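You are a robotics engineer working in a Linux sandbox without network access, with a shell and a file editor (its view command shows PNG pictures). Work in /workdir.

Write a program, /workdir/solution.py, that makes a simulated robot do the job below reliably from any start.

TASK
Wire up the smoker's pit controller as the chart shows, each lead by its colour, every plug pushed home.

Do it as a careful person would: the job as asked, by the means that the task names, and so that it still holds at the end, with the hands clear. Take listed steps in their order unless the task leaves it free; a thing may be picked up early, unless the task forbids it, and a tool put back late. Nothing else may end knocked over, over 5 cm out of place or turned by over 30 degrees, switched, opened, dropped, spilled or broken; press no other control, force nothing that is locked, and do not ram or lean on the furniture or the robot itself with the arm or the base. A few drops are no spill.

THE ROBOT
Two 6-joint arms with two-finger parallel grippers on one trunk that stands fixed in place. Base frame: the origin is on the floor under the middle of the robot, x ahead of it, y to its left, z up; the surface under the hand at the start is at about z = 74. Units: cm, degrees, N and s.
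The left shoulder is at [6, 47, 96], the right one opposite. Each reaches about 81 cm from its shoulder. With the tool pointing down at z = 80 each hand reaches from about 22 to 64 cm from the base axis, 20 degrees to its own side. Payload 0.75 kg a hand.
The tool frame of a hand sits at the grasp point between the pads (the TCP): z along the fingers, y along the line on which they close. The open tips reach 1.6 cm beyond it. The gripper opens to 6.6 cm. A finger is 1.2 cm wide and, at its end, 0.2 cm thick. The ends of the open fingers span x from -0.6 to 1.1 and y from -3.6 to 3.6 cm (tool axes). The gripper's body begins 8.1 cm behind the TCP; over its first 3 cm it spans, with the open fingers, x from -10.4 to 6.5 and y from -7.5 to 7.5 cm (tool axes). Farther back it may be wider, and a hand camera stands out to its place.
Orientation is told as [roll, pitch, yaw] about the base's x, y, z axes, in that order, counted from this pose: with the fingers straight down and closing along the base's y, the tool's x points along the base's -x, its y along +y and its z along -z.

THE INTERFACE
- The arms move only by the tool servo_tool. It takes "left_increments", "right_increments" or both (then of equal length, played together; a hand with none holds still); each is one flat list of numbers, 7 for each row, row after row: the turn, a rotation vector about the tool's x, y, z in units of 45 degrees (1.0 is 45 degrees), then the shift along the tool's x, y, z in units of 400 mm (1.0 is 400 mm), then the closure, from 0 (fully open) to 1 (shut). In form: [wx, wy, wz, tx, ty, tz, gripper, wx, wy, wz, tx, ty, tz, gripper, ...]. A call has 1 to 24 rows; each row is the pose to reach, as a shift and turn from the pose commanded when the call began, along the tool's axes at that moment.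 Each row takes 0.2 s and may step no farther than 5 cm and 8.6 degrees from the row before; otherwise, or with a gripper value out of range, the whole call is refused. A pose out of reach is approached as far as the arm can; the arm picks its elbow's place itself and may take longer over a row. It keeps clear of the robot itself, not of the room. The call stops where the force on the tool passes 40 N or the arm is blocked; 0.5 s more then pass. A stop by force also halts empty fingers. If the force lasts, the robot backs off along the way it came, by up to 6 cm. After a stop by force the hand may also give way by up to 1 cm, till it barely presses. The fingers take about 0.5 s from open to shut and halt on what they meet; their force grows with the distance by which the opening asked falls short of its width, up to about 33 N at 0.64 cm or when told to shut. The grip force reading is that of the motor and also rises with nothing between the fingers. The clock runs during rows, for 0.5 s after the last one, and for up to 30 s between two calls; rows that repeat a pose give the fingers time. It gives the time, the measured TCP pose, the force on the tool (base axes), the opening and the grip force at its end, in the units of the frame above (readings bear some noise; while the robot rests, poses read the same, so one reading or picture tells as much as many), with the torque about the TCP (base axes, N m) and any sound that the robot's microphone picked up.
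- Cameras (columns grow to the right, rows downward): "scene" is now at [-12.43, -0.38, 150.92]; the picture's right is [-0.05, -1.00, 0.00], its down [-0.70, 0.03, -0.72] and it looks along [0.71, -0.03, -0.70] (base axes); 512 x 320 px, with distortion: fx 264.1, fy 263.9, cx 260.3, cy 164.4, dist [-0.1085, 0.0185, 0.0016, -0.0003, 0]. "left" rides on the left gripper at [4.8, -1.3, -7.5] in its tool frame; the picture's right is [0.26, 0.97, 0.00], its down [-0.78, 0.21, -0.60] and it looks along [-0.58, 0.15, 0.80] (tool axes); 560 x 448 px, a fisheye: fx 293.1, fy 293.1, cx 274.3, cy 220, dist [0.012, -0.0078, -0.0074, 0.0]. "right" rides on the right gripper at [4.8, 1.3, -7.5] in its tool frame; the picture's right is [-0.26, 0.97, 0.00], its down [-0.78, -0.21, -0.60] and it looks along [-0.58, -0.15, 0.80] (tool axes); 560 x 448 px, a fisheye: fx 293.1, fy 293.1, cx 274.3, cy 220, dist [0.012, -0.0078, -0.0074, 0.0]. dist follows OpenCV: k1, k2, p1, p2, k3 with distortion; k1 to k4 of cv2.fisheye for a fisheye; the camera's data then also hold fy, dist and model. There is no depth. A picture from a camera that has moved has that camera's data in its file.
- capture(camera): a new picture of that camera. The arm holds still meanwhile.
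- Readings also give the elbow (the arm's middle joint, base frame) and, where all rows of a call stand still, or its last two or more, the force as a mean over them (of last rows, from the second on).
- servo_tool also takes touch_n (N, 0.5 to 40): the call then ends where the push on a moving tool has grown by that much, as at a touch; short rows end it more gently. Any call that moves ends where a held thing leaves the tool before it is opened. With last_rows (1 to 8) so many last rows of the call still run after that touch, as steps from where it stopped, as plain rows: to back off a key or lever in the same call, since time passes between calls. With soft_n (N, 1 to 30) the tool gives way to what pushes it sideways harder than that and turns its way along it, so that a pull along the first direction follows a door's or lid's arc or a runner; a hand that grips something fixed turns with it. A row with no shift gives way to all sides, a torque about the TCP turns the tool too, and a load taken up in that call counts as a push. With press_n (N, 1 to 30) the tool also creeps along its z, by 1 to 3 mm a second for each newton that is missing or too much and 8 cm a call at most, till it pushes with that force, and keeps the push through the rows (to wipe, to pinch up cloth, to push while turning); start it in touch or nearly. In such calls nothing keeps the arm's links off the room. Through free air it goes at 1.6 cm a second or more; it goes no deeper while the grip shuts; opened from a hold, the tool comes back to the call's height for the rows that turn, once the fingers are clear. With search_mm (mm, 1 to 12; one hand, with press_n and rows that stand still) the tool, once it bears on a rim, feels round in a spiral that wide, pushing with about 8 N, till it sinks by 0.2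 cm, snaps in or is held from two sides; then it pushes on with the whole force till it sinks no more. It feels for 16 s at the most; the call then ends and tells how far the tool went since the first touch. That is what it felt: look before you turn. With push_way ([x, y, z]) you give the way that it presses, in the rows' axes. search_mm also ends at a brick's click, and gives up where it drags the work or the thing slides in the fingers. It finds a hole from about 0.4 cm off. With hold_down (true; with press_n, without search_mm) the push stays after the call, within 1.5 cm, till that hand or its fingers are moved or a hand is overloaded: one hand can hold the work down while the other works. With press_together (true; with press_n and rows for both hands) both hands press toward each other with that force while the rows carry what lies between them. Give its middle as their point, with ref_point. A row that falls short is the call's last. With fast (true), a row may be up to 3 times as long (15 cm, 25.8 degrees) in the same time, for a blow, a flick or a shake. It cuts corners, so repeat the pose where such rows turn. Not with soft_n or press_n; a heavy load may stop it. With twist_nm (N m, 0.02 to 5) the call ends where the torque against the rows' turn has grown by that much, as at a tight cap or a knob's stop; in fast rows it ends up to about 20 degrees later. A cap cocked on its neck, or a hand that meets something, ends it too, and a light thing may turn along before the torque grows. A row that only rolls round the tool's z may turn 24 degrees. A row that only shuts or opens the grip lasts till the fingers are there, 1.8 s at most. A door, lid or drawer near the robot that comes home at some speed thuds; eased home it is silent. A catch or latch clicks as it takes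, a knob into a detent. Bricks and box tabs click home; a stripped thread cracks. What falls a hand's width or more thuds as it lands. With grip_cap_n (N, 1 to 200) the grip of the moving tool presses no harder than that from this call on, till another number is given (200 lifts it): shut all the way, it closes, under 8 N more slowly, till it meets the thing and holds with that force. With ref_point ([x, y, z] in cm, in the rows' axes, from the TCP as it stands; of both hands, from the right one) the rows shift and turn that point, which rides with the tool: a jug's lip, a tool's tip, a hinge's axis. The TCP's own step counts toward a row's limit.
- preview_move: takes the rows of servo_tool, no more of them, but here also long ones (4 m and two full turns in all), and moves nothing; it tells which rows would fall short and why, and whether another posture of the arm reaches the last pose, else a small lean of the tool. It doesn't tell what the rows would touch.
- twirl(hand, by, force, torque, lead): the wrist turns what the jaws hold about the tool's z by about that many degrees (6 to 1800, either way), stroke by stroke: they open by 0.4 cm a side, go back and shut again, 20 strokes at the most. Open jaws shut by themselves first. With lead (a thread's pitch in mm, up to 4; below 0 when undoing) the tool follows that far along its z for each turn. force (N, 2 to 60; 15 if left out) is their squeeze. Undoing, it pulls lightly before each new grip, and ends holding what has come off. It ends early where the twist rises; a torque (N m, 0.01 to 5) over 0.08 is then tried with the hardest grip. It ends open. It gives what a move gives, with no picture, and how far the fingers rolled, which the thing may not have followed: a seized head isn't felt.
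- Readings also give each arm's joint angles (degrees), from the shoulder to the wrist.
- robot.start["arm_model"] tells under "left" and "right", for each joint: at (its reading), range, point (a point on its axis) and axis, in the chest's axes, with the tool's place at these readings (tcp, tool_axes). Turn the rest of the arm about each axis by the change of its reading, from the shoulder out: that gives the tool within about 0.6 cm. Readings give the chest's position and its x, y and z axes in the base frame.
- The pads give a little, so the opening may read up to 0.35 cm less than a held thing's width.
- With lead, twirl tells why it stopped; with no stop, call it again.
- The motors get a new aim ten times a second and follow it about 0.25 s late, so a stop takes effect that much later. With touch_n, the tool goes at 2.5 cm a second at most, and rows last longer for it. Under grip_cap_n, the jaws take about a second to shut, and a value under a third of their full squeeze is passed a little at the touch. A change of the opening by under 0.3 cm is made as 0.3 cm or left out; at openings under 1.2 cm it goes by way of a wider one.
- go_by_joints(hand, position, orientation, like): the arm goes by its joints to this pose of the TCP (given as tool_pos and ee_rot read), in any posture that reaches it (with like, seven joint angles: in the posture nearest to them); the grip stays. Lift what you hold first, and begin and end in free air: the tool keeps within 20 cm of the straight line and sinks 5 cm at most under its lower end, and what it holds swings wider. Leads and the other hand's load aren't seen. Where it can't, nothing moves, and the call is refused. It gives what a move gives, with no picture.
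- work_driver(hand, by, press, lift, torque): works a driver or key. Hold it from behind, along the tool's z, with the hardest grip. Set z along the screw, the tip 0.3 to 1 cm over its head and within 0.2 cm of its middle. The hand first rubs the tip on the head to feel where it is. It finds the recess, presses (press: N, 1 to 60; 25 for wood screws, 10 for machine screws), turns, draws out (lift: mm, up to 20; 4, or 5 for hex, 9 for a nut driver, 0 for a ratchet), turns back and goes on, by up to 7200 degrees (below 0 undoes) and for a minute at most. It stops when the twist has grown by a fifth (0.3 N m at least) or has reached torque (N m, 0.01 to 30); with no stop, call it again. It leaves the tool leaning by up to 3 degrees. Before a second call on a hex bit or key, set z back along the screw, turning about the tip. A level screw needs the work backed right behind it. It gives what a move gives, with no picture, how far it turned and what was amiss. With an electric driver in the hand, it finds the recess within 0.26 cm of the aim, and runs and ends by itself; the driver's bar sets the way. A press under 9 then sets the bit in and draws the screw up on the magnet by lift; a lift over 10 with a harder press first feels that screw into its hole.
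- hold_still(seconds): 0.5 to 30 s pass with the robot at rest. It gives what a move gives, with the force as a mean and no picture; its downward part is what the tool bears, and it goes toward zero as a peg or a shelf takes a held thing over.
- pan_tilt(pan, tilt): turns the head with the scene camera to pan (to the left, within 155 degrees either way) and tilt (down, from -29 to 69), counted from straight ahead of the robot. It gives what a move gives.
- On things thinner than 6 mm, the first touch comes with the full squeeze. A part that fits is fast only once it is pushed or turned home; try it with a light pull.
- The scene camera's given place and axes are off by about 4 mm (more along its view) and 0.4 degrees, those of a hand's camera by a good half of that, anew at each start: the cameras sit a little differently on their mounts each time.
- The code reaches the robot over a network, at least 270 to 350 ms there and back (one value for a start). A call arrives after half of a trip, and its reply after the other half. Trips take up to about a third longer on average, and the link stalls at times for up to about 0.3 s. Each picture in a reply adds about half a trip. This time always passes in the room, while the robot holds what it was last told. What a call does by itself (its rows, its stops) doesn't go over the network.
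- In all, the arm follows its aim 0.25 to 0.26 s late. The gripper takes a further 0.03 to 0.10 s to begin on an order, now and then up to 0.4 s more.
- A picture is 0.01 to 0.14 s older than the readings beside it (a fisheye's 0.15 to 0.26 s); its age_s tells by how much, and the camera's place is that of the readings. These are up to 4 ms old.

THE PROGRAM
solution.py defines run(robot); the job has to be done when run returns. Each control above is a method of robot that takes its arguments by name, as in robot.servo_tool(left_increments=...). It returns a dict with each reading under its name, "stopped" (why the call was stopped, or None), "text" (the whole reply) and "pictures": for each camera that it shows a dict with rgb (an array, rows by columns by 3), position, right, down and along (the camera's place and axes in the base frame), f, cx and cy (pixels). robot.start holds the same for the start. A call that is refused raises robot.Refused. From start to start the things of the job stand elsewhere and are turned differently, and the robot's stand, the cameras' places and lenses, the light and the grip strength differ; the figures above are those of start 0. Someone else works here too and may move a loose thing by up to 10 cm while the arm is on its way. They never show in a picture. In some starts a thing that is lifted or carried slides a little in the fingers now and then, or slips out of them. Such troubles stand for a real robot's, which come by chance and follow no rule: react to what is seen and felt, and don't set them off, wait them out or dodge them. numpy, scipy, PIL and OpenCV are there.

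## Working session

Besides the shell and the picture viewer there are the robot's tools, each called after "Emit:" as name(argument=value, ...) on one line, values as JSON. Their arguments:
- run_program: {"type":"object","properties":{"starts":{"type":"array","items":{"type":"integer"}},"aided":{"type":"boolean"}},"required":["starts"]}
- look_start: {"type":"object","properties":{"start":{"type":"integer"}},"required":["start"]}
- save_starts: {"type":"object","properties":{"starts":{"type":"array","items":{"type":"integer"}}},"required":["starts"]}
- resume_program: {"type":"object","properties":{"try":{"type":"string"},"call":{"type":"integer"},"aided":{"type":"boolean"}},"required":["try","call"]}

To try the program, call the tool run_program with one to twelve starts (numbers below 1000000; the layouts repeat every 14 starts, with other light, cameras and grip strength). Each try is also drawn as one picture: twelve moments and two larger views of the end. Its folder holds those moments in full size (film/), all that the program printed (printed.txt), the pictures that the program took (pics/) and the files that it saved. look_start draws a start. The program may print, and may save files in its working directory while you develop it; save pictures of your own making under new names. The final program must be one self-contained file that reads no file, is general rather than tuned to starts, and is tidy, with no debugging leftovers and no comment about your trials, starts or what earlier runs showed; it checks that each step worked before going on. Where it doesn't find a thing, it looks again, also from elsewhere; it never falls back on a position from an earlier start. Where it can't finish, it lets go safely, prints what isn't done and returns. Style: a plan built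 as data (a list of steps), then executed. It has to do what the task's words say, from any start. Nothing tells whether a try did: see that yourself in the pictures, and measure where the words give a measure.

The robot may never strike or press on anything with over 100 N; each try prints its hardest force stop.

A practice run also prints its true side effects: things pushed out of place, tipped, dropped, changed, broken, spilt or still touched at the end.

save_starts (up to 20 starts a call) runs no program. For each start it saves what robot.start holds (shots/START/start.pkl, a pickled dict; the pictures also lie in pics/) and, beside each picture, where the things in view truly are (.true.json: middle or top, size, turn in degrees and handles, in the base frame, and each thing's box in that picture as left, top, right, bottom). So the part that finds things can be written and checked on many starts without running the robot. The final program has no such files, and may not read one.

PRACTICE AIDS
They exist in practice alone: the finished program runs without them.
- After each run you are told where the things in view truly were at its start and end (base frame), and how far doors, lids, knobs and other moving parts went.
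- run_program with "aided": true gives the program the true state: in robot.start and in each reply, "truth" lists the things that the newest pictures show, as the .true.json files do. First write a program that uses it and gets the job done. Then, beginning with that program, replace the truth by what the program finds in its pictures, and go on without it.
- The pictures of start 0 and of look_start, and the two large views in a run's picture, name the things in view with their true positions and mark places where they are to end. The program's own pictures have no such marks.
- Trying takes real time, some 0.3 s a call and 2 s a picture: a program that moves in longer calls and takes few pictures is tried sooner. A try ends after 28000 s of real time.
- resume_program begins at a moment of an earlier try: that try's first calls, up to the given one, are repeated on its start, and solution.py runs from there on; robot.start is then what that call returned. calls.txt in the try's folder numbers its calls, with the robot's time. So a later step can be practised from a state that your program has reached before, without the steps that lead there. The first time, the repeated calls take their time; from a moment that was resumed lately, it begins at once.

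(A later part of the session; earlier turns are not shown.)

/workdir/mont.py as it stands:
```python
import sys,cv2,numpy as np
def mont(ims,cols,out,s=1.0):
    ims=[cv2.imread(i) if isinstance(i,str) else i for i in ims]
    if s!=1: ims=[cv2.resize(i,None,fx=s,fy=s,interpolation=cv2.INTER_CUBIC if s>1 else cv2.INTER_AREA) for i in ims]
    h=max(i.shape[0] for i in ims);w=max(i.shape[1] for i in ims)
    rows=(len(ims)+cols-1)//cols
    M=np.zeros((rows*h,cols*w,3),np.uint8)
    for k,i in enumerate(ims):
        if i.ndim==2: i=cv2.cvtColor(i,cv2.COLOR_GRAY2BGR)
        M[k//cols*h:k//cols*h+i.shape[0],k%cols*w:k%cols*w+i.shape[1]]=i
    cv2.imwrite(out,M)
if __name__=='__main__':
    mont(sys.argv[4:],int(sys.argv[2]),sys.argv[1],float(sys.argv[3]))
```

```bash
cd /workdir && cat src/30_plug.py src/40_hand.py
```

```text
# ---------------------------------------------------------------- plugs in pictures

# Tints are log(red / green) and log(green / blue). A lead's channel rises from 0 to 1 between
# the two shares given of the way from the table's tint to the lead's.
WOOD_TINT = np.array([0.25, 0.28])
LEAD_TINTS = {
    "red": ((1.06, 0.12), 0.15, 0.9),
    "yellow": ((0.2, 1.1), 0.35, 0.95),
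    "green": ((-0.64, 0.55), 0.2, 0.9),
    "blue": ((-0.43, -0.53), 0.35, 0.9),
    "black": ((0.04, 0.01), 0.25, 0.85),
}
CELL = 0.15
PLUG_SCORE, CLEAR_SCORE = 0.36, 0.5


def rounded_box(length, width, height, radius):
    ways = np.array([[a, b, c] for a in (0, 1) for b in (0, 1) for c in (0, 1) if a + b + c], float)
    corner = np.array([length, width, height]) / 2 - radius + radius * unit(ways)
    return np.vstack([corner * [a, b, c] for a in (-1, 1) for b in (-1, 1) for c in (-1, 1)])


@functools.cache
def plug_parts(colour):
    """The body, the boot and the first bit of cord of a plug, as convex solids."""
    ring = np.radians(np.arange(0, 360, 22.5))
    boot = [[x, radius * np.cos(a), radius * np.sin(a)] for a in ring
            for x, radius in ((-BODY_LENGTH / 2, 0.47), (-BODY_LENGTH / 2 - BOOT_LENGTH, 0.32))]
    cord = [[x, 0.23 * np.cos(a), 0.23 * np.sin(a)] for a in ring for x in (-2.1, -3.2)]
    return rounded_box(BODY_LENGTH, BODY_WIDTH[colour], BODY_HEIGHT, BODY_ROUNDING), np.array(boot), np.array(cord)


def plug_outline(view, colour, seen):
    """The silhouette of a plug that has the pose `seen` in the camera's frame."""
    outline = Outline()
    parts = plug_parts(colour)
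    towards = unit(seen[:3, 3])
    across = unit(np.cross(towards, [0, 1, 0]))
    axes = np.column_stack([across, np.cross(towards, across), towards])

    def flat(points):
        local = carry(seen, points) @ axes
        return (view.focal[0] * local[:, :2] / local[:, 2:]).astype(np.float32)

    rims = [cv2.convexHull(flat(part)) for part in parts]
    for index, part in enumerate(parts[:2]):
        first, corners = len(outline.rows), flat(part)
        ring = cv2.convexHull(corners, returnPoints=False)[:, 0]
        for a, b in zip(ring, np.roll(ring, -1)):
            count = int(np.linalg.norm(corners[a] - corners[b]) / 2.5 + 0.3)
            if count:
                normal = unit(np.cross(part[b] - part[a], part[a] - inverse(seen)[:3, 3]))
                outline.line(part[a], part[b], normal * np.sign(normal @ (part.mean(0) - part[a])), count, 0, 0.6)
        if len(outline.rows) > first:
            free = [all(cv2.pointPolygonTest(rim, tuple(map(float, point)), True) < -1.5
                        for other, rim in enumerate(rims) if other != index)
                    for point in flat(outline.rows[first:, :3])]
            outline.rows = np.vstack([outline.rows[:first], outline.rows[first:][free]])
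    return outline.rows


def colour_channels(view):
    """For each lead a channel that is about 1 on that lead and about 0 on the table and on the other leads."""
    logs = np.log(view.rgb + 12)
    tint = logs[..., :2] - logs[..., 1:]
    level, (red, green, blue) = view.rgb.max(-1), np.moveaxis(view.rgb, -1, 0)
    grid = np.arange(-20, -2, 0.5), np.arange(-12, 12, 0.5) + view.camera[1, 3]
    samples, shown = top_view(view, np.dstack([tint, level]), *grid, TABLE)
    wood = np.median(samples[shown], 0) if shown.sum() > 50 else np.r_[WOOD_TINT, 160]
    tint = tint - np.clip(wood[:2], WOOD_TINT - 0.1, WOOD_TINT + 0.1)
    channels = {}
    for colour, (lead, low, high) in LEAD_TINTS.items():
        way = lead - WOOD_TINT
        along, aside = tint @ way / (way @ way), np.abs(tint @ unit(way[::-1] * [-1, 1]))
        channel = np.clip((along - low) / (high - low), 0, 1) * np.clip(2.5 - aside / (0.1 + 0.12 * way @ way), 0, 1)
        if colour == "black":
            channel *= np.clip(4 - 1.8 * along, 0, 1) * np.clip(2.6 - 2.6 * level / max(wood[2], 120), 0, 1)
        if colour == "yellow":      # It turns pale in strong light.
            channel = np.maximum(channel, np.clip((green - blue - np.abs(red - green) - 35) / 40, 0, 1))
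        channels[colour] = channel.astype(np.float32)
    return channels


def fit_plug(views, colour, expected, spread, reaches, hidden=None):
    """Fits a plug near the pose `expected`; `spread` is the doubt about that pose, along and about the plug's axes."""
    def sight(view):
        seen = inverse(view.camera) @ expected
        return Sight(view, 2.2 * view.colours[colour][None], lambda at: plug_outline(view, colour, at),
                     lambda six: seen @ motion(six), hidden)

    fit = Fit([sight(view) for view in views], np.diag(np.square(spread)), reaches, swell=0.5)
    return expected @ motion(fit.values), fit


def lying(x, y, yaw):
    return pose([x, y, LYING_HEIGHT], angles(yaw=yaw))


def plug_pattern(colour, plug, eye, size):
    """Weights that add up to 1 on a plug's shape, as seen from `eye` and laid on the table, and to -1 around it."""
    shape = np.zeros((size, size), np.uint8)
    for part in plug_parts(colour):
        points = carry(plug, part)
        flat = eye + (points - eye) * (eye[2] - LYING_HEIGHT) / (eye[2] - points[:, 2:])
        cells = 16 * ((flat[:, 1::-1] - plug[1::-1, 3]) / CELL + size // 2)
        cv2.fillConvexPoly(shape, cv2.convexHull(np.round(cells).astype(np.int32)), 1, shift=4)
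    around = cv2.dilate(shape, cv2.getStructuringElement(cv2.MORPH_ELLIPSE, (9, 9))) - shape
    return (shape / shape.sum() - around / around.sum()).astype(np.float32)


def find_plugs(view, colour, least_in_view=0.96):
    """The plugs of this colour, taken as lying flat on the table: (score, pose), the clearest first."""
    eye = view.camera[:3, 3]
    reach = 4 + 1.3 * (eye[2] - TABLE)
    xs = np.arange(max(eye[0] - reach, -36), min(eye[0] + 1.5 * reach, -0.6), CELL)
    ys = np.arange(max(eye[1] - reach, -64), min(eye[1] + reach, 64), CELL)
    lead, shown = top_view(view, view.colours[colour], xs, ys, LYING_HEIGHT)
    size, slack = 51, 7
    rim = size // 2 + slack
    lead, shown = np.pad(lead * shown, rim), np.pad(shown, rim)
    thick = cv2.GaussianBlur(lead, (0, 0), 0.45 / CELL)
    peaks = np.argwhere((thick > 0.42) & (thick == ndimage.maximum_filter(thick, int(2 / CELL))))
    found = []
    for row, column in sorted(peaks, key=lambda peak: -thick[tuple(peak)])[:8]:
        window = np.s_[row - rim:row + rim + 1, column - rim:column + rim + 1]
        x, y = xs[0] + (row - rim) * CELL, ys[0] + (column - rim) * CELL
        best = (0, None, 0)
        for yaw in range(-180, 180, 12):
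            pattern = plug_pattern(colour, lying(x, y, yaw), eye, size)
            scores = cv2.matchTemplate(lead[window], pattern, cv2.TM_CCORR)
            i, j = np.unravel_index(np.argmax(scores), scores.shape)
            if scores[i, j] > best[0]:
                either_way = (pattern > 0) | (pattern[::-1, ::-1] > 0)
                in_view = shown[window][i:i + size, j:j + size][either_way].mean()
                best = (scores[i, j], lying(x + (i - slack) * CELL, y + (j - slack) * CELL, yaw), in_view)
        if best[0] > PLUG_SCORE and best[2] > least_in_view:
            found.append(best[:2])
    return distinct(found)


def distinct(found):
    """Keeps the clearest of the finds that lie at the same place."""
    kept = []
    for score, plug in sorted(found, key=lambda find: -find[0]):
        if all(distance(plug, other) > 1.6 for _, other in kept):
            kept.append((score, plug))
    return kept


def measure_plug(views, colour, rough):
    """The pose of a plug on the table from close views. Its cord may hold it on its nose or on an edge.

    `rough` is its pose as found in the first view, taken as lying flat.
    """
    flat, best = fit_plug(views, colour, rough, [0.4, 0.4, 0.05, 1, 1, 6], (10, 6, 4, 2))
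    plug, flat_score = lying(*flat[:2, 3], heading(flat)), 2 * len(best.matched) - best.expected
    if best.share > 0.88:
        return plug
    eye, score = views[0].camera[:3, 3], flat_score + 0.12 * best.expected
    for height, nose_down in ((0.2, 0), (0.7, 12), (1.3, 28), (2.0, 45), (2.6, 15)):
        middle = rough[:3, 3] + (eye - rough[:3, 3]) * height / (eye[2] - LYING_HEIGHT)
        for roll, turn in ((0, 0), (45, 0), (0, 40), (0, -40), (0, 180)):
            guess = pose(middle, angles(roll, nose_down, heading(rough) + turn))
            other, fit = fit_plug(views, colour, guess, [0.6, 0.5, 0.5, 20, 12, 20], (14, 9, 6, 4, 2))
            if 2 * len(fit.matched) - fit.expected > score and other[2, 3] > LYING_HEIGHT - 0.3:
                plug, score = other, 2 * len(fit.matched) - fit.expected
    return plug

# ---------------------------------------------------------------- the arms

JOINTS = [0, 1, 3, 4, 5, 6]
STIFFNESS = np.array([3.1, 4.0, 7.0, 1.6, 2.5, 1.0])     # N m for a degree between command and joint
FULL_OPENING = 6.6
# Outermost points of the gripper in the tool's frame, with room to spare.
GRIPPER = np.array([[x, y, -7.7] for x in (-10.8, -8, -5.5, -3) for y in (-2.5, 2.5)]
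                   + [[x, y, -7.7] for x in (-3, 3) for y in (-7.9, -5, 5, 7.9)]
                   + [[6.9, y, -6.9] for y in (-3, 3)]
                   + [[-0.4 + 0.355 * (z - 1.6), y, z] for y in (-1.6, 1.6) for z in (1.3, -0.5, -2, -3.5, -5, -6.5)])
PLATFORM_FRONT, PLATFORM_TOP, TABLE_EDGE = 19, 86, 23     # in the base frame


class Chain:
    """The kinematics of one arm, in the base frame."""

    def __init__(self, start, name):
        model = start["arm_model"][name]
        chest = pose(start["chest position"], squared_up(np.array(start["chest axes"], float).T))
        self.rest = np.array(model["at"])[JOINTS]
        self.mirror = np.array([1, 1, 1, 1, 1, 1] if name == "left" else [-1, 1, 1, -1, 1, -1])
        self.points = carry(chest, model["point"])[JOINTS]
        self.axes = unit(np.array(model["axis"])[JOINTS] @ chest[:3, :3].T)
        self.tool = chest @ pose(model["tcp"], squared_up(np.array(model["tool_axes"]).T))
        self.shoulder = self.points[1]
        self.wrist = carry(inverse(self.tool), self.points[4])
        self.lengths = np.linalg.norm(self.points[[2, 4]] - self.points[[1, 2]], axis=1)
        self.zero = (self.mirror * self.rest)[:3] - self.arm_angles(self.points[4])

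    def links(self, joints):
        moved = [np.eye(4)]
        for axis, point, turn in zip(self.axes, self.points, joints - self.rest):
            spin = rotation(axis * turn)
            moved.append(moved[-1] @ pose(point - spin @ point, spin))
        return moved

    def forward(self, joints):
        return self.links(joints)[-1] @ self.tool

    def jacobian(self, joints):
        links = self.links(joints)
        tool = links[-1] @ self.tool
        axes = np.array([link[:3, :3] @ axis for link, axis in zip(links, self.axes)])
        points = np.array([carry(link, point) for link, point in zip(links, self.points)])
        return tool, np.vstack([np.radians(np.cross(axes, tool[:3, 3] - points)).T, axes.T])

    def solve(self, goal, joints):
        joints = np.array(joints, float)
        for _ in range(30):
            tool, jacobian = self.jacobian(joints)
            error = shortfall(goal, tool)
            if np.abs(error).max() < 1e-3:
                break
            step = np.linalg.solve(jacobian.T @ jacobian + 1e-4 * np.eye(6), jacobian.T @ error)
            joints += step * min(1, 15 / np.abs(step).max())
        return joints

    def reach(self, place, joints):
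        """Turns the first three joints until the TCP is at this place."""
        joints = np.array(joints, float)
        for _ in range(6):
            tool, jacobian = self.jacobian(joints)
            slopes = jacobian[:3, :3]
            joints[:3] += np.linalg.solve(slopes.T @ slopes + 1e-3 * np.eye(3), slopes.T @ (place - tool[:3, 3]))
        return joints

    def line(self, first, last, shares):
        """Postures between two others, with the TCP on a straight line and the wrist's joints turning evenly."""
        a, b = self.forward(first)[:3, 3], self.forward(last)[:3, 3]
        return [self.reach(a + share * (b - a), first + share * (last - first)) for share in shares]

    def arm_angles(self, wrist):
        """The arm's bearing to the right, the upper arm's lean and the elbow's bend, for a place of the wrist."""
        way, (upper, lower) = wrist - self.shoulder, self.lengths
        span = min(np.linalg.norm(way), upper + lower - 1e-6)
        lean = np.arctan2(np.hypot(*way[:2]), way[2]) - np.arccos((span ** 2 + upper ** 2 - lower ** 2) / (2 * span * upper))
        bend = np.arccos((span ** 2 - upper ** 2 - lower ** 2) / (2 * upper * lower))
        return np.degrees([-np.arctan2(way[1], way[0]), lean, bend])

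    def posture(self, tool):
        """The joint angles for a tool pose, with the wrist bent the usual way."""
        arm = self.arm_angles(carry(tool, self.wrist))
        frame = angles(pitch=arm[1] + arm[2] - 90, yaw=-arm[0])
        (xz, yz, zz), (xx, xy) = tool[:3, 2] @ frame, frame[:, 0] @ tool[:3, :2]
        wrist = np.degrees([np.arctan2(-yz, -zz), np.arccos(np.clip(xz, -1, 1)), np.arctan2(-xy, -xx)])
        return self.mirror * np.r_[arm + self.zero, wrist]

    def stretch(self, tool):
        """How far the wrist is from the shoulder."""
        return np.linalg.norm(carry(tool, self.wrist) - self.shoulder)


class Hand:
    """An arm with its gripper and camera. All poses that it takes and gives are true poses in the board frame.

    Every picture of the board refines `state`: the board's place and yaw, and the offsets of the joint readings.
    """

    def __init__(self, robot, name):
        self.robot, self.name, self.side = robot, name, 1 if name == "left" else -1
        self.chain = Chain(robot.start, name)
        self.joints, self.closure, self.sounds = self.chain.rest, 0.0, set()
        self.gripped = self.held = None     # a plug's pose in the tool's frame: as it was gripped, and as last seen
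        self.read(robot.start)
        self.start_from_reading()
        self.given_mount = inverse(self.reading) @ View(robot.start["pictures"][name]).given
        self.mount = self.given_mount
        self.begin(np.zeros(4))

    def begin(self, board):
        """Starts afresh from a rough place and yaw of the board."""
        self.state, self.seen_at = np.r_[board, np.zeros(6)], self.joints
        self.doubt = np.diag(np.square([0.7, 0.7, 0.3, 1.0, 1.5, 1.5, 1.5, 3.0, 3.0, 3.0]))

    def read(self, reply):
        self.stopped = reply.get("stopped")
        self.sounds |= {sound for sound in ("snap", "pop") if sound in str(reply.get("heard"))}
        self.reading = pose(reply[self.name + "_tool_pos"], tool_axes(*reply[self.name + "_ee_rot"]))
        self.joints = self.chain.solve(self.reading, np.array(reply[self.name + "_joint angles"])[JOINTS])
        self.opening = reply[self.name + "_opening"]
        self.force = np.array(reply[self.name + "_force"], float)

    @staticmethod
    def board_of(state):
        return pose(state[:3], angles(yaw=state[3]))

    def tool_of(self, state):
        return inverse(self.board_of(state)) @ self.chain.forward(self.joints + state[4:])

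    @property
    def tool(self):
        return self.tool_of(self.state)

    @property
    def camera(self):
        return self.tool @ self.mount

    def placed(self, tool):
        """A pose of the board frame in the base frame."""
        return self.board_of(self.state) @ tool

    def from_base(self, place, **turn):
        """The tool's pose at a place in the base frame."""
        return inverse(self.board_of(self.state)) @ pose(place, tool_axes(**turn))

    def ease(self, tool):
        """1 for a pose that the arm takes easily, below 0 for one out of reach, awkward or on the robot's platform."""
        tool = self.placed(tool)
        stretch = self.chain.stretch(tool)
        roll, bend, spin = np.abs(self.chain.posture(tool)[3:])
        x, _, z = carry(tool, GRIPPER).T
        return min(1, (59.2 - stretch) / 3, (stretch - 20) / 3, (bend - 7) / 10, (120 - bend) / 10, (130 - roll) / 30,
                   (165 - spin) / 20, np.maximum(x - PLATFORM_FRONT, z - PLATFORM_TOP).min())

    # moving

    def start_from_reading(self):
        """The joints are meant to be at `aim`. The pose commanded, `order`, leads them by `slack` and `trim`."""
        self.order, self.aim, self.slack, self.trim = self.reading, self.joints, np.zeros(6), np.zeros(6)

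    def order_for(self, joints):
        tool = self.chain.forward(joints + self.slack)
        return pose(tool[:3, 3] + self.trim[:3], rotation(self.trim[3:]) @ tool[:3, :3])

    def send(self, orders):
        """Plays commanded poses, one a row, or more rows where a step is too long for one."""
        path = []
        for last, order in zip([self.order] + orders, orders):
            step = difference(last, order)
            count = 1 + int(max(np.linalg.norm(step[:3]) / 4.8, np.linalg.norm(step[3:]) / 8))
            path += [last @ motion(step * (index + 1) / count) for index in range(count)]
        for first in range(0, len(path), 24):
            part = path[first:first + 24]
            steps = [difference(self.order, order) for order in part]
            rows = [np.r_[step[3:] / 45, step[:3] / 40, self.closure] for step in steps]
            self.read(self.robot.servo_tool(**{self.name + "_increments": np.ravel(rows).tolist()}))
            self.order = part[-1]
            if self.stopped:
                self.start_from_reading()
                return

    def follow(self, path):
        """Goes through postures, one a row, leading the big joints by the band within which friction holds them."""
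        orders = []
        for joints in path:
            play = np.array([0.15, 0.021 * self.chain.stretch(self.chain.forward(joints)), 0.45, 0, 0, 0])
            share = np.clip(np.abs(joints - self.aim) / 0.06 - 0.3, 0, 1)
            self.slack, self.aim = self.slack + share * (np.sign(joints - self.aim) * play - self.slack), joints
            orders.append(self.order_for(joints))
        self.send(orders + orders[-1:] * 2)
        if self.stopped:
            raise Trouble(f"the {self.name} arm was stopped: {self.stopped}")
        self.trim = np.clip(self.trim + 0.6 * shortfall(self.chain.forward(self.aim), self.reading), -2, 2)

    def posture(self, tool):
        """The true joint angles for a tool pose."""
        return self.chain.solve(self.placed(tool), self.chain.posture(self.placed(tool)))

    def move(self, *goals, speed=3.0):
        """Goes on straight lines through the tool poses given, at up to `speed` cm a row."""
        path, here = [], self.aim + self.state[4:]
        for goal in goals:
            there = self.posture(goal)
            tools = [self.chain.forward(joints) for joints in self.chain.line(here, there, np.linspace(0, 1, 7))]
            steps = np.array([difference(a, b) for a, b in zip(tools, tools[1:])])
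            count = 1 + int(max(6 * np.linalg.norm(steps[:, :3], axis=1).max() / speed,
                                6 * np.linalg.norm(steps[:, 3:], axis=1).max() / 5.5, np.abs(there - here).max() / 10))
            shares = np.arange(1, count + 1) / count
            if goal is goals[-1] and count > 1:
                shares = np.r_[shares[:-1], 1 - 0.3 / count, 1]
            path += self.chain.line(here, there, shares)
            here = there
        self.follow([joints - self.state[4:] for joints in path])

    def creep(self, *goals):
        """Goes slowly from pose to pose, and learns at each by how much the arm trails."""
        for goal in goals:
            self.move(goal, speed=0.6)

    def lean(self, point, forces):
        """Bears on what the tool touches at `point`, with one force for each row."""
        jacobian = self.chain.jacobian(self.joints)[1]
        lever = self.reading[:3, :3] @ point
        metres = (np.degrees(jacobian[:3]).T + np.cross(jacobian[3:].T, lever)) / 100
        turns = np.array(forces) @ angles(yaw=self.state[3]).T @ metres.T / STIFFNESS
        self.send([self.order_for(self.joints + turn) for turn in turns])
        self.aim = self.joints

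    def set_fingers(self, opening):
        self.closure = 1 - opening / FULL_OPENING
        self.send([self.order] * 3)

    # looking

    def picture(self):
        view = View(self.robot.capture(camera=self.name)["pictures"][self.name])
        self.reading = view.given @ inverse(self.given_mount)
        self.joints = self.chain.solve(self.reading, self.joints)
        view.hidden = finger_mask(view, self.mount, self.opening, (1, -1), 2)
        return view

    def fit_board(self, view, channels, reaches, start=None):
        sight = Sight(view, channels, lambda seen: BOARD_OUTLINE,
                      lambda change: inverse(self.tool_of(self.state + change) @ self.mount), None)
        return Fit([sight], self.doubt, reaches, start)

    def guesses(self, view, channels):
        """Changes of the state for which the plates of the board come to lie on white patches."""
        camera = self.camera
        size = view.focal[0] * PLATE / np.linalg.norm(SOCKETS - camera[:3, 3], axis=1).min()
        white = cv2.GaussianBlur(channels[0], (0, 0), 0.5 * size) - cv2.GaussianBlur(channels[0], (0, 0), 1.3 * size)
        plates = carry(inverse(camera), SOCKETS)
        turns = np.mgrid[-13:13.1:0.65, -13:13.1:0.65, -14:14.1:2].reshape(3, -1).T
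        uv = view.pixels(plates @ Rotation.from_rotvec(turns, degrees=True).as_matrix())
        scores = (ndimage.map_coordinates(white, [uv[..., 1], uv[..., 0]], order=1) * view.shows(uv)).sum(1)
        slopes = np.column_stack([difference(camera, self.tool_of(self.state + 0.01 * e) @ self.mount) / 0.01
                                  for e in np.eye(10)])
        gain = self.doubt @ slopes.T @ np.linalg.inv(slopes @ self.doubt @ slopes.T + 0.01 * np.eye(6))
        for _ in range(8):
            best = turns[np.argmax(scores)]
            scores[(np.abs(turns - best) < [2, 2, 5]).all(1)] = -np.inf
            yield gain @ np.r_[0, 0, 0, best]

    def look(self, search=False):
        """Takes a picture and refines the state by it. `view.located` tells whether the board was made out."""
        view = self.picture()
        drift = min(0.25, 0.04 + 0.02 * np.abs(self.joints - self.seen_at).max())
        self.doubt = self.doubt + np.diag(np.square([0.01, 0.01, 0.01, 0.01] + [0.5 * drift] * 3 + [drift] * 3))
        self.seen_at = self.joints
        channels = board_channels(view)
        if search:
            fit = max((self.fit_board(view, channels, (14, 9, 6, 4, 2), start) for start in self.guesses(view, channels)),
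                      key=lambda fit: np.sum(fit.matched[:, 9] < 2) + 0.3 * len(fit.matched))
        else:
            fit = self.fit_board(view, channels, (7, 4, 2))
            if fit.share < 0.6:
                wider = self.fit_board(view, channels, (14, 9, 6, 4, 2))
                fit = wider if len(wider.matched) > 1.25 * len(fit.matched) + 5 else fit
        view.located = len(fit.matched) >= 25 and fit.share > (0.55 if search else 0.35)
        if view.located:
            self.state, self.doubt = self.state + fit.values, fit.covariance
        view.camera = self.camera
        return view

    def find_mount(self):
        """Finds from the edges of the open fingers how the camera sits on the gripper."""
        view = self.picture()
        view.hidden[:] = 0
        warmth = view.rgb[..., 0] - 0.55 * view.rgb[..., 2]
        channels = (warmth / np.median(warmth[40:130, 150:410]) / 0.3)[None]
        rows = finger_outline(self.opening)
        sight = Sight(view, channels, lambda seen: rows, lambda six: inverse(self.given_mount) @ motion(six), None)
        fits = [Fit([sight], np.diag(np.square([0.2, 0.2, 0.2, 0.15, 0.15, 0.15])), (12, 8, 5, 3, 2), [x, y, 0, 0, 0, 0])
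                for x, y in ((0, 0), (0.3, 0), (-0.3, 0), (0, 0.25), (0, -0.25))]
        fit = max(fits, key=lambda fit: fit.share)
        if fit.share > 0.6:
            self.mount = inverse(motion(fit.values)) @ self.given_mount
        return fit.share > 0.6
```

```bash
cd /workdir && cat src/50_scene.py src/55_grip.py dev_hooks.py dev_job.py sm.py tr.sh full.sh
```

```text
# ---------------------------------------------------------------- the head camera

def find_board(view):
    """The board's x, y and yaw in the base frame, by its row of white plates, or None."""
    step = 0.2
    xs, ys = np.arange(40, 68, step), np.arange(-56, 56, step)
    white = np.log(top_view(view, view.rgb.min(-1), xs, ys, SOCKET_HEIGHT)[0] + 40)
    white = cv2.GaussianBlur(white, (0, 0), 0.6 / step) - cv2.GaussianBlur(white, (0, 0), 1.6 / step)
    best = (0.0, None)
    for yaw in np.arange(-10, 10.1, 0.5):
        layers = np.array([np.roll(white, tuple(-np.round(socket[:2] / step).astype(int)), (0, 1))
                           for socket in SOCKETS @ angles(yaw=yaw).T])
        score = np.minimum(layers, 0.15).mean(0) * (np.abs(ys) < 20)
        row, column = np.unravel_index(np.argmax(score), score.shape)
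        if score[row, column] > best[0]:
            best = (score[row, column], np.array([xs[row], ys[column], SOCKET_HEIGHT, yaw]))
    return best[1] if best[0] > 0.05 else None


# ---------------------------------------------------------------- ways to hold a plug

PITCHES = range(14, 43, 4)
HOVER = pose([-2.4, 0, -4])     # from the tool's pose at a plug to the one from which that plug is measured
PLUGGED_LENGTH = BODY_LENGTH + BOOT_LENGTH

# Where along a plug it is gripped, how high over the table the fingers then end, and how thick the part is.
Hold = collections.namedtuple("Hold", "along height thickness")
Way = collections.namedtuple("Way", "ease hand pitch")


def holds_on(colour):
    """The usual hold on a plug, and others for when that one fails: the last ones are on its boot and its cord."""
    width = BODY_WIDTH[colour]
    return [Hold(0, 0.4, width), Hold(0.4, 0.7, width), Hold(-0.7, 0.5, width), Hold(-1.5, 0.35, 1), Hold(-2.8, 0.2, 0.5)]


@functools.cache
def grip_pose(pitch, turn=0, height=0.4):
    """The tool's pose in the frame of a lying plug: its fingers lean back by `pitch` and end `height` over the table."""
    axes = tool_axes(pitch=-pitch)
    heel = np.array([-0.35, 0, height - BODY_HEIGHT / 2])
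    return pose(axes=angles(yaw=turn)) @ pose(heel - axes @ FINGER_HEEL, axes)


def squared(colour, plug):
    """The frame by which a plug is gripped. It follows the plug's roll only in part: shutting the fingers does the rest."""
    period = 90 if BODY_WIDTH[colour] == BODY_HEIGHT else 180
    roll = (roll_of(plug) + period / 2) % period - period / 2
    return pose(plug[:3, 3], angles(np.clip(roll, -18, 18), tilt(plug), heading(plug)))


def laid_flat(plug):
    return lying(*plug[:2, 3], heading(plug))


def over_table(tool):
    """The tool's pose, raised if its open fingers would touch the table."""
    lowest = carry(tool, FINGER_HEEL + [[x, y, 0] for x in (-1, 0) for y in (-1.3, 1.3)])[:, 2].min()
    return raised(tool, max(0, TABLE + 0.2 - lowest))


def tip_of(colour):
    return np.array([BODY_LENGTH / 2 + PIN_LENGTH[colour], 0, 0])


def before_socket(colour, socket, gap, offset=(0, 0)):
    """The pose of a plug whose tip is `gap` short of the socket's plate."""
    return pose([-gap, SOCKET_Y[socket] + offset[0], offset[1]] - tip_of(colour))


def in_socket(colour, socket):
    return before_socket(colour, socket, -PIN_LENGTH[colour])


def ease_at(hand, tool, plugged=(), slack=0.0):
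    """The arm's ease in a pose, unless the gripper would meet the table, a case or the plug in one of these sockets."""
    x, y, z = carry(tool, GRIPPER).T
    blocks = [(0, *case) for case in CASES]
    blocks += [(-PLUGGED_LENGTH - 0.3, SOCKET_Y[name] - 1.2, SOCKET_Y[name] + 1.2, 1) for name in plugged]
    if z[GRIPPER[:, 2] < -6].min() < TABLE + 1 or any(
            ((x > front + slack) & (y > low - 0.5) & (y < high + 0.5) & (z < top - slack)).any()
            for front, low, high, top in blocks):
        return -9
    return hand.ease(tool)


def ease_of_plugging(hand, colour, socket, grip, slack=0.0):
    return min(ease_at(hand, in_socket(colour, socket) @ grip, slack=slack), hand.ease(before_socket(colour, socket, 4) @ grip))


def ways_into(hands, colour, socket):
    """The ways in which a plug can be brought into this socket."""
    eases = [(ease_of_plugging(hand, colour, socket, grip_pose(pitch)), hand, pitch) for hand in hands for pitch in PITCHES]
    return [Way(ease - 0.02 * abs(pitch - 30), hand, pitch) for ease, hand, pitch in eases if ease > 0]


def aloft(tool):
    """The nearest pose to this one from which the gripper can move sideways freely."""
    back = min(0, -8 - tool[0, 3])
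    x, _, z = carry(tool, GRIPPER).T
    return pose([back, 0, max(0, 5 - tool[2, 3], *(11 - z[x + back > -1.5]))]) @ tool

# ---- development hooks
import pickle, time as _time
np.set_printoptions(suppress=True, precision=2, linewidth=200)
DEV=dict(log=[],calls=[],truth={},n=0)
_f=open('dbg.txt','w')
def dbg(*a):
    print(*a,file=_f,flush=True)
class Spy:
    def __init__(s,r): s._r=r; s.calls=0; s.t=0
    def __getattr__(s,k):
        v=getattr(s._r,k)
        if k in('start','Refused'): return v
        def f(**kw):
            o=v(**kw); s.calls+=1; DEV['n']=s.calls
            if 'time' in o: s.t=o['time']; DEV['calls'].append((s.calls,k,kw,{a:b for a,b in o.items() if a not in('pictures','truth','arm_model')}))
            if 'truth' in o: DEV['truth']=o['truth']
            if k=='capture': DEV['pic']=o['pictures'][kw['camera']]
            extra=[l for l in o['text'].split('\n') if not l.startswith(('time:','left_','right_','chest','head pan','taken','left joints','right joints','stops so far'))]
            if extra: dbg('   #%d'%s.calls,extra)
            return o
        return f
def tool_str(T):
    from scipy.spatial.transform import Rotation as Rot
    return '%s %s'%(T[:3,3].round(2),Rot.from_matrix(T[:3,:3]@np.diag([-1.,1,-1])).as_euler('xyz',degrees=True).round(1))
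def plug_str(T):
    from scipy.spatial.transform import Rotation as Rot
    return '%s %s'%(T[:3,3].round(2),Rot.from_matrix(T[:3,:3]).as_euler('xyz',degrees=True).round(1))
def true_plugs(colour):
    T=DEV['truth']; T=T['things'] if isinstance(T,dict) else T
    return [t for t in T if t['name']==colour+' plug']
def snap(hand,tag,**kw):
    DEV['log'].append(dict(n=DEV['n'],tag=tag,pic=DEV['pic'],truth=DEV['truth'],hand=hand.name,mount=hand.mount,tool=hand.tool,opening=hand.opening,state=hand.state,doubt=hand.doubt,joints=hand.joints,**kw))
_look=Hand.look
def look(self,*a,**k):
    t0=self.tool; v=_look(self,*a,**k)
    dbg('  #%d look %s %s jump %s'%(DEV['n'],self.name,'' if v.located else 'LOST',difference(t0,self.tool)))
    snap(self,'look'); return v
Hand.look=look
def dump(): pickle.dump(DEV['log'],open('log.pkl','wb')); pickle.dump(DEV['calls'],open('calls.pkl','wb'))

NAMES=[s[0].__name__ for s in PLAN]
def true_near(hand,colour,P,r=4):
    if not DEV['truth']: return None
    B=hand.board_of(hand.state);p=carry(B,P[:3,3]);T=true_plugs(colour)
    if not T: return None
    t=min(T,key=lambda t:np.linalg.norm(t['centre']-p))
    return 'true %s %.0f tilt %s mine %s'%(t['centre'],wrapped(t['yaw']+90),90-t['tilt'],p.round(1).tolist())
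def show(a):
    if isinstance(a,Hand): return a.name
    if isinstance(a,np.ndarray) and a.shape==(4,4): return plug_str(a)
    if isinstance(a,Hold): return 'hold%.1f'%a.along
    if isinstance(a,(list,tuple)): return '['+' '.join(show(x) for x in a[:4])+']' if len(a)<5 else '[..]'
    if isinstance(a,View): return 'view'
    if isinstance(a,float): return '%.2f'%a
    return str(a)
def trace(cls,name,args=True):
    f=getattr(cls,name); static=isinstance(cls.__dict__[name],staticmethod)
    def g(*a,**k):
        t0=_time.process_time()
        if args: dbg('#%d t=%.0f %s(%s)'%(DEV['n'],DEV['spy'].t,name,', '.join(show(x) for x in (a if static else a[1:]))))
        try: r=f(*a,**k)
        except Trouble as e: dbg('   !! %s: %s'%(name,e)); raise
        if r is not None and not isinstance(r,View): dbg('   -> %s %s'%(name,show(r)))
        return r
    setattr(cls,name,staticmethod(g) if static else g)
for n in 'calibrate survey locate examine pick lay_down insert plug_in gap_at push_home let_go take_hold put_away withdraw draw_free check_wiring'.split():
    if hasattr(Job,n): trace(Job,n)
for n in 'choose watch_plug'.split(): trace(Job,n,False)
_fp=fit_plug
def fit_plug(view,colour,expected,spread,reaches,hidden=None):
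    P,f=_fp(view,colour,expected,spread,reaches,hidden)
    if DEV.get('quiet'): return P,f
    dbg('     fit',colour,f.values,'%d/%d'%(len(f.matched),f.expected),plug_str(P),true_near(DEV['hand'],colour,P))
    DEV['log'][-1].setdefault('fits',[]).append((colour,P,expected))
    return P,f
_mp=measure_plug
def measure_plug(views,colour,rough):
    DEV['quiet']=1;P=_mp(views,colour,rough);DEV['quiet']=0
    f=_fp(views,colour,P,[.01]*6,(2,))[1]
    dbg('     measured',colour,'%d/%d'%(len(f.matched),f.expected),plug_str(P),true_near(DEV['hand'],colour,P))
    DEV['log'][-1].setdefault('fits',[]).append((colour,P,rough));DEV['log'][-2].setdefault('fits',[]).append((colour,P,rough))
    return P
_read=Hand.read
def read(self,reply):
    DEV['hand']=self;_read(self,reply);self.torque=np.array(reply[self.name+'_torque'])
Hand.read=read
_lean=Hand.lean
def lean(self,point,forces):
    _lean(self,point,forces);c,s=DEV['ins'];held=self.held
    dbg('     #%d lean'%DEV['n'],forces[-1][0],'F',self.force,'T',self.torque,'tip',carry(self.tool@held,tip_of(c))-[0,SOCKET_Y[s],0],self.sounds or '','STOP' if self.stopped else '')
Hand.lean=lean
def creep(self,*goals):
    for goal in goals:
        self.move(goal,speed=0.6);dbg('     #%d creep err'%DEV['n'],carry(self.tool,FINGER_HEEL)-carry(goal,FINGER_HEEL),'F',self.force,'T',self.torque,'trim',self.trim[:3])
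Hand.creep=creep
_pi=Job.plug_in
def plug_in(self,colour,socket):
    DEV['ins']=(colour,socket);return _pi(self,colour,socket)
Job.plug_in=plug_in
_sf=Hand.set_fingers
def set_fingers(self,o):
    _sf(self,o);dbg('     #%d fingers %.1f -> %.2f'%(DEV['n'],o,self.opening),'F',self.force,'q',self.joints.round())
Hand.set_fingers=set_fingers
PLAN=[(getattr(Job,n),*s[1:]) for n,s in zip(NAMES,PLAN)]
_run=run
def run(robot):
    robot=DEV['spy']=Spy(robot)
    try: _run(robot)
    finally:
        dump();dbg('END t=%.0f calls=%d cpu=%.0f'%(robot.t,robot.calls,_time.process_time()))
"""sm.py RUNPREFIX : one line per plug_in that handled something"""
import sys,re,glob
for d in sorted(glob.glob('runs/%s*'%sys.argv[1]),key=lambda s:int(s.split('start')[1])):
    out=[];cur=None
    for l in open(d+'/dbg.txt'):
        m=re.match(r'#(\d+) t=(\d+) (\w+)\((.*)',l)
        if m:
            k=m[3]
            if k=='plug_in':
                c,s=m[4].rstrip(')\n').split(', ');cur=[c[:3]+('C' if 'contr' in s else 'D')+'#'+m[1]+':'];out.append(cur)
            elif k=='check_wiring': out.append(['||',''])
            elif cur is not None and k in('locate','examine','pick','lay_down','insert','take_hold'): cur.append({'locate':'l','examine':'h','pick':'p','lay_down':'d','insert':'i','take_hold':'T'}[k])
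        elif cur is not None:
            if '-> push_home' in l: cur.append('+' if 'True' in l else '-')
            if 'heard' in l and 'pop' in l: cur.append('(POP)')
            if 'heard' in l and 'thud' in l: cur.append('(thud)')
            if '!!' in l and 'plug_in' not in l and 'watch' not in l: cur.append('!')
    print(d.split('start')[1],' '.join(''.join(c) for c in out if len(c)>1))
#!/bin/bash
# tr.sh RUN from to : top-level trace
grep -E "^#|!!|heard|->  ?(locate|gap_at|push_home|choose)|measured|fingers 0.0|STOP" runs/$1/dbg.txt | grep -v -E "survey\(|let_go\(|withdraw|draw_free|push_home\(" | awk -v a=$2 -v b=$3 '{ if (match($0,/#[0-9]+/)) n=substr($0,RSTART+1,RLENGTH-1)+0; if (n>=a && n<=b) print }' | sed -E 's/controller //; s/ +/ /g; s/F \[.*q /q /; s/\[0\. 0\. /[/g; s/\[ ?-?0\. -?0\. /[/g; s/ -3\.85//g' | cut -c1-${W:-130}
#!/bin/bash
awk -v a=$2 -v b=$3 '{ if (match($0,/#[0-9]+/)) n=substr($0,RSTART+1,RLENGTH-1)+0; if (n>=a && n<=b) print }' runs/$1/dbg.txt | sed -E 's/controller //; s/ +/ /g; s/\[ /[/g; s/ T \[[^]]*\]//; s/ trim .*//' | cut -c1-${W:-170}
```

```bash
cd /workdir && python3 sm.py 014; cat sv.py zoom.py mv.py dev.py; ls runs | tail -30; ls runs/014_start28; df -h . | tail -1
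```

```text
28 bluD#33:lhpi+ bluC#75:lhpi+ redD#116:lhpdhp(POP)i+ redC#180:lhpi+ greD#219:lhpi+ greC#261:lhpi+ yelC#301:lhpi+ yelD#339:lhpi+ blaC#377:lhpd!! blaD#409:lhpi+ || bluD#462:lhpdhp(POP)i+ blaC#537:lhpdhpi+ redC#614:lhpdhpi+ redD#680:lhpd(thud)!lhpd!lhp!lhp!lhpd!lhp!lhpd!lhp!lhh bluC#879:T-(POP)i+ redD#929:lhhhhpd!!(thud) redD#1000:lhhplhp(POP)d(POP)lhpdhlhpi+
29 bluD#33:lhpi+ bluC#71:lhpi+ redD#109:lhpi+ redC#147:lhpi+ greD#184:lhpdhpi+ greC#246:lhpdhpi+ yelC#303:lhpi+ yelD#342:lhpi+ blaC#380:lhpi+ blaD#418:lhpi+ ||
30 bluD#33:lhpi---!dlhpi+ bluC#163:lhpi+ redD#201:lhpi+ redC#238:lhpi+ greD#274:lhpdhpi+ greC#337:lhpdhpi+ yelC#397:lhp!lhpdhpi+ yelD#481:lhpi+ blaC#519:lhpi+ blaD#558:lhpi+ ||
31 bluD#33:lhpi+ bluC#76:lhpi+ redD#124:lhpi+ redC#166:lhpi+ greD#207:lhpdhpi+ greC#270:lhpi+ yelC#309:lhpi-------!dlhpdhpi+ yelD#533:lhpi+ blaC#570:lhpi--!dlhp!lhpdhpi+ blaD#745:lhpi+ ||
32 bluD#33:lhpi+ bluC#75:lhpi+ redC#127:lhpdhpdhpi+ redD#214:lhpi+ greD#252:lhpdhpi+ greC#317:lhpdhpi-------!dlhpi+ yelD#542:lhpi+ yelC#595:lhp(thud)l! blaC#634:lhpi+ blaD#672:lhpi+ || yelC#719:lhp!l!
33 bluD#33:lhpi+ bluC#74:lhpi-!T-i!lhhpi+ redD#189:lhpdhpi+ redC#257:lhpi+ greD#297:lhp(thud)!lhpdhpi+ greC#398:lhpi+ yelC#437:lhpi+ yelD#474:lhpi+ blaC#512:lhpi+ blaD#554:lhpi+ ||
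34 bluD#33:lhpi---!dlhpi+ bluC#168:lhpi+ redD#206:lhpi+ redC#243:lhpi+ greD#280:lhpdhpi+ greC#350:lhpdhpi+ yelC#407:lhpi+ yelD#447:lhpi+ blaC#485:lhpi+ blaD#535:lhpi+ ||
35 bluD#33:lhpi+ bluC#76:lhpi+ redD#115:lhpi+ redC#155:lhpi+ greD#192:lhpdhpdhpi+ greC#287:lhpi+ yelC#324:lhpi+ yelD#361:lhpi+ blaC#399:lhplhpdhpi+ blaD#476:lhpi+ ||
36 bluD#33:lhpi+ bluC#75:lhpi+ redD#117:lhpdhpi+ redC#180:lhpi+ greD#218:lhpdhpi+ greC#280:lhpdhpi+ yelC#338:lhpdhpi+ yelD#401:lhpi+ blaC#442:lhpi+ blaD#493:lhpi+ ||
37 bluD#33:lhpi+ bluC#75:lhpi+ redD#126:lhpi+ redC#168:lhpi+ greD#209:lhpdhpi+ greC#272:lhpdhpi+ yelC#330:lhpi+ yelD#368:lhpi+ blaC#406:lhpi+ blaD#448:lhpi+ ||
39 bluD#33:lhpi+ bluC#83:lhpi+ redD#138:lhpi+ redC#188:lhpi+ greD#239:lhpi--!T+ greC#323:lhpdhpi+ yelC#381:lhpi!dlhpi+ yelD#458:lhpi+ blaC#500:lhpi+ blaD#538:lhpi+ ||
41 bluD#33:lhpi+ bluC#77:lhpi+ redD#123:lhpi+ redC#163:lhpi+ greD#200:lhpdhpi+ greC#264:lhpi+ yelC#303:lhpi+ yelD#340:lhpi+ blaC#379:lhpdhpi+ blaD#438:lhp!lhpdhp!lhpdhpi+ ||
"""sv.py RUN cols scale n... : montage of the survey looks nearest after the given calls, as top views"""
from dev import *
import re
l=L(sys.argv[1]);txt=open(f'runs/{sys.argv[1]}/dbg.txt').read()
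S=[int(x) for x in re.findall(r'#(\d+) t=\d+ survey',txt)]
es=[next(e for e in l if e['n']>s) for s in S]
ims=[]
for a in sys.argv[4:]:
    if '-' in a: lo,hi=map(int,a.split('-'));sel=[e for e in es if lo<=e['n']<=hi]
    else: sel=[next(e for e in es if e['n']>=int(a))]
    for e in sel:
        v=vw(e);y=v.camera[1,3]
        im,sh=top_view(v,e['pic']['rgb'],np.arange(5,-36,-0.1),y+np.arange(30,-30,-0.1),TABLE+1)
        im=bgr(im).copy();cv2.putText(im,'%d y=%d'%(e['n'],y),(5,400),0,.9,(255,0,255),2);ims.append(im)
mont(ims,int(sys.argv[2]),'v/m.png',float(sys.argv[3]))
"""zoom.py cols RUN:n:x:y ... : enlarged top views round (x,y) from the look at/after call n"""
from dev import *
import os
ims=[];cache={};R=float(os.environ.get('RAD',13))
for a in sys.argv[2:]:
    r,n,x,y=a.split(':');r=os.environ.get('R','014')+'_start'+r
    l=cache.get(r) or L(r);cache[r]=l
    e=next(e for e in l if e['n']>=int(n));v=vw(e);st=R/250
    im,_=top_view(v,e['pic']['rgb'],float(x)+np.arange(R,-R,-st),float(y)+np.arange(R,-R,-st),TABLE+.5)
    im=bgr(im);cv2.putText(im,a.split(':')[0]+':%d'%e['n'],(5,18),0,.6,(255,0,255),2);ims.append(im)
mont(ims,int(sys.argv[1]),'v/m.png',1)
"""mv.py cols scale RUNSUFFIX:n ... : looks of several runs (first look after call n), upright"""
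from dev import *
import os
ims=[];cache={}
for a in sys.argv[3:]:
    r,n=a.split(':');r=os.environ.get('R','013')+'_start'+r
    l=cache.setdefault(r,None) or L(r);cache[r]=l
    e=next(e for e in l if e['n']>=int(n))
    im=bgr(e['pic']['rgb'])[::-1,::-1].copy()
    if os.environ.get('FIT'):
        v=vw(e)
        for c,P,_ in e.get('fits',[])[:1]:
            seen=inverse(v.camera)@P
            for u in v.pixels(carry(seen,plug_outline(v,c,seen)[:,:3])): cv2.circle(im,(int(round(559-u[0])),int(round(447-u[1]))),0,(255,0,255),-1)
    x0,x1,y0,y1=map(int,os.environ.get('CROP','0,560,0,448').split(','));im=im[y0:y1,x0:x1].copy()
    cv2.putText(im,a.split(':')[0]+':%d'%e['n'],(5,18),0,.6,(255,0,255),2);ims.append(im)
mont(ims,int(sys.argv[1]),'v/m.png',float(sys.argv[2]))
import pickle,sys,glob,numpy as np
exec(''.join(open(f).read() for f in sorted(glob.glob('/workdir/src/[1-5]*.py'))))
np.set_printoptions(suppress=True,precision=2,linewidth=200)
from mont import mont
def L(run): return pickle.load(open(f'/workdir/runs/{run}/log.pkl','rb'))
def vw(e):
    v=View(e['pic']); v.hidden=finger_mask(v,e['mount'],e['opening'],(1,-1),2); v.camera=e['tool']@e['mount']; return v
def things(e):
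    T=e['truth']; return T['things'] if isinstance(T,dict) else T
def bgr(a): return np.clip(a,0,255).astype(np.uint8)[...,::-1].copy()
012_start1
012_start2
012_start3
012_start4
012_start5
012_start6
013_start28
013_start29
013_start30
013_start31
013_start32
013_start33
013_start34
013_start35
013_start36
013_start37
013_start38
013_start41
014_start28
014_start29
014_start30
014_start31
014_start32
014_start33
014_start34
014_start35
014_start36
014_start37
014_start39
014_start41
calls.pkl
calls.txt
dbg.txt
film
film.png
log.pkl
pics
printed.txt
solution.py
/dev/vda        252G  6.3G   75G   8% /
```

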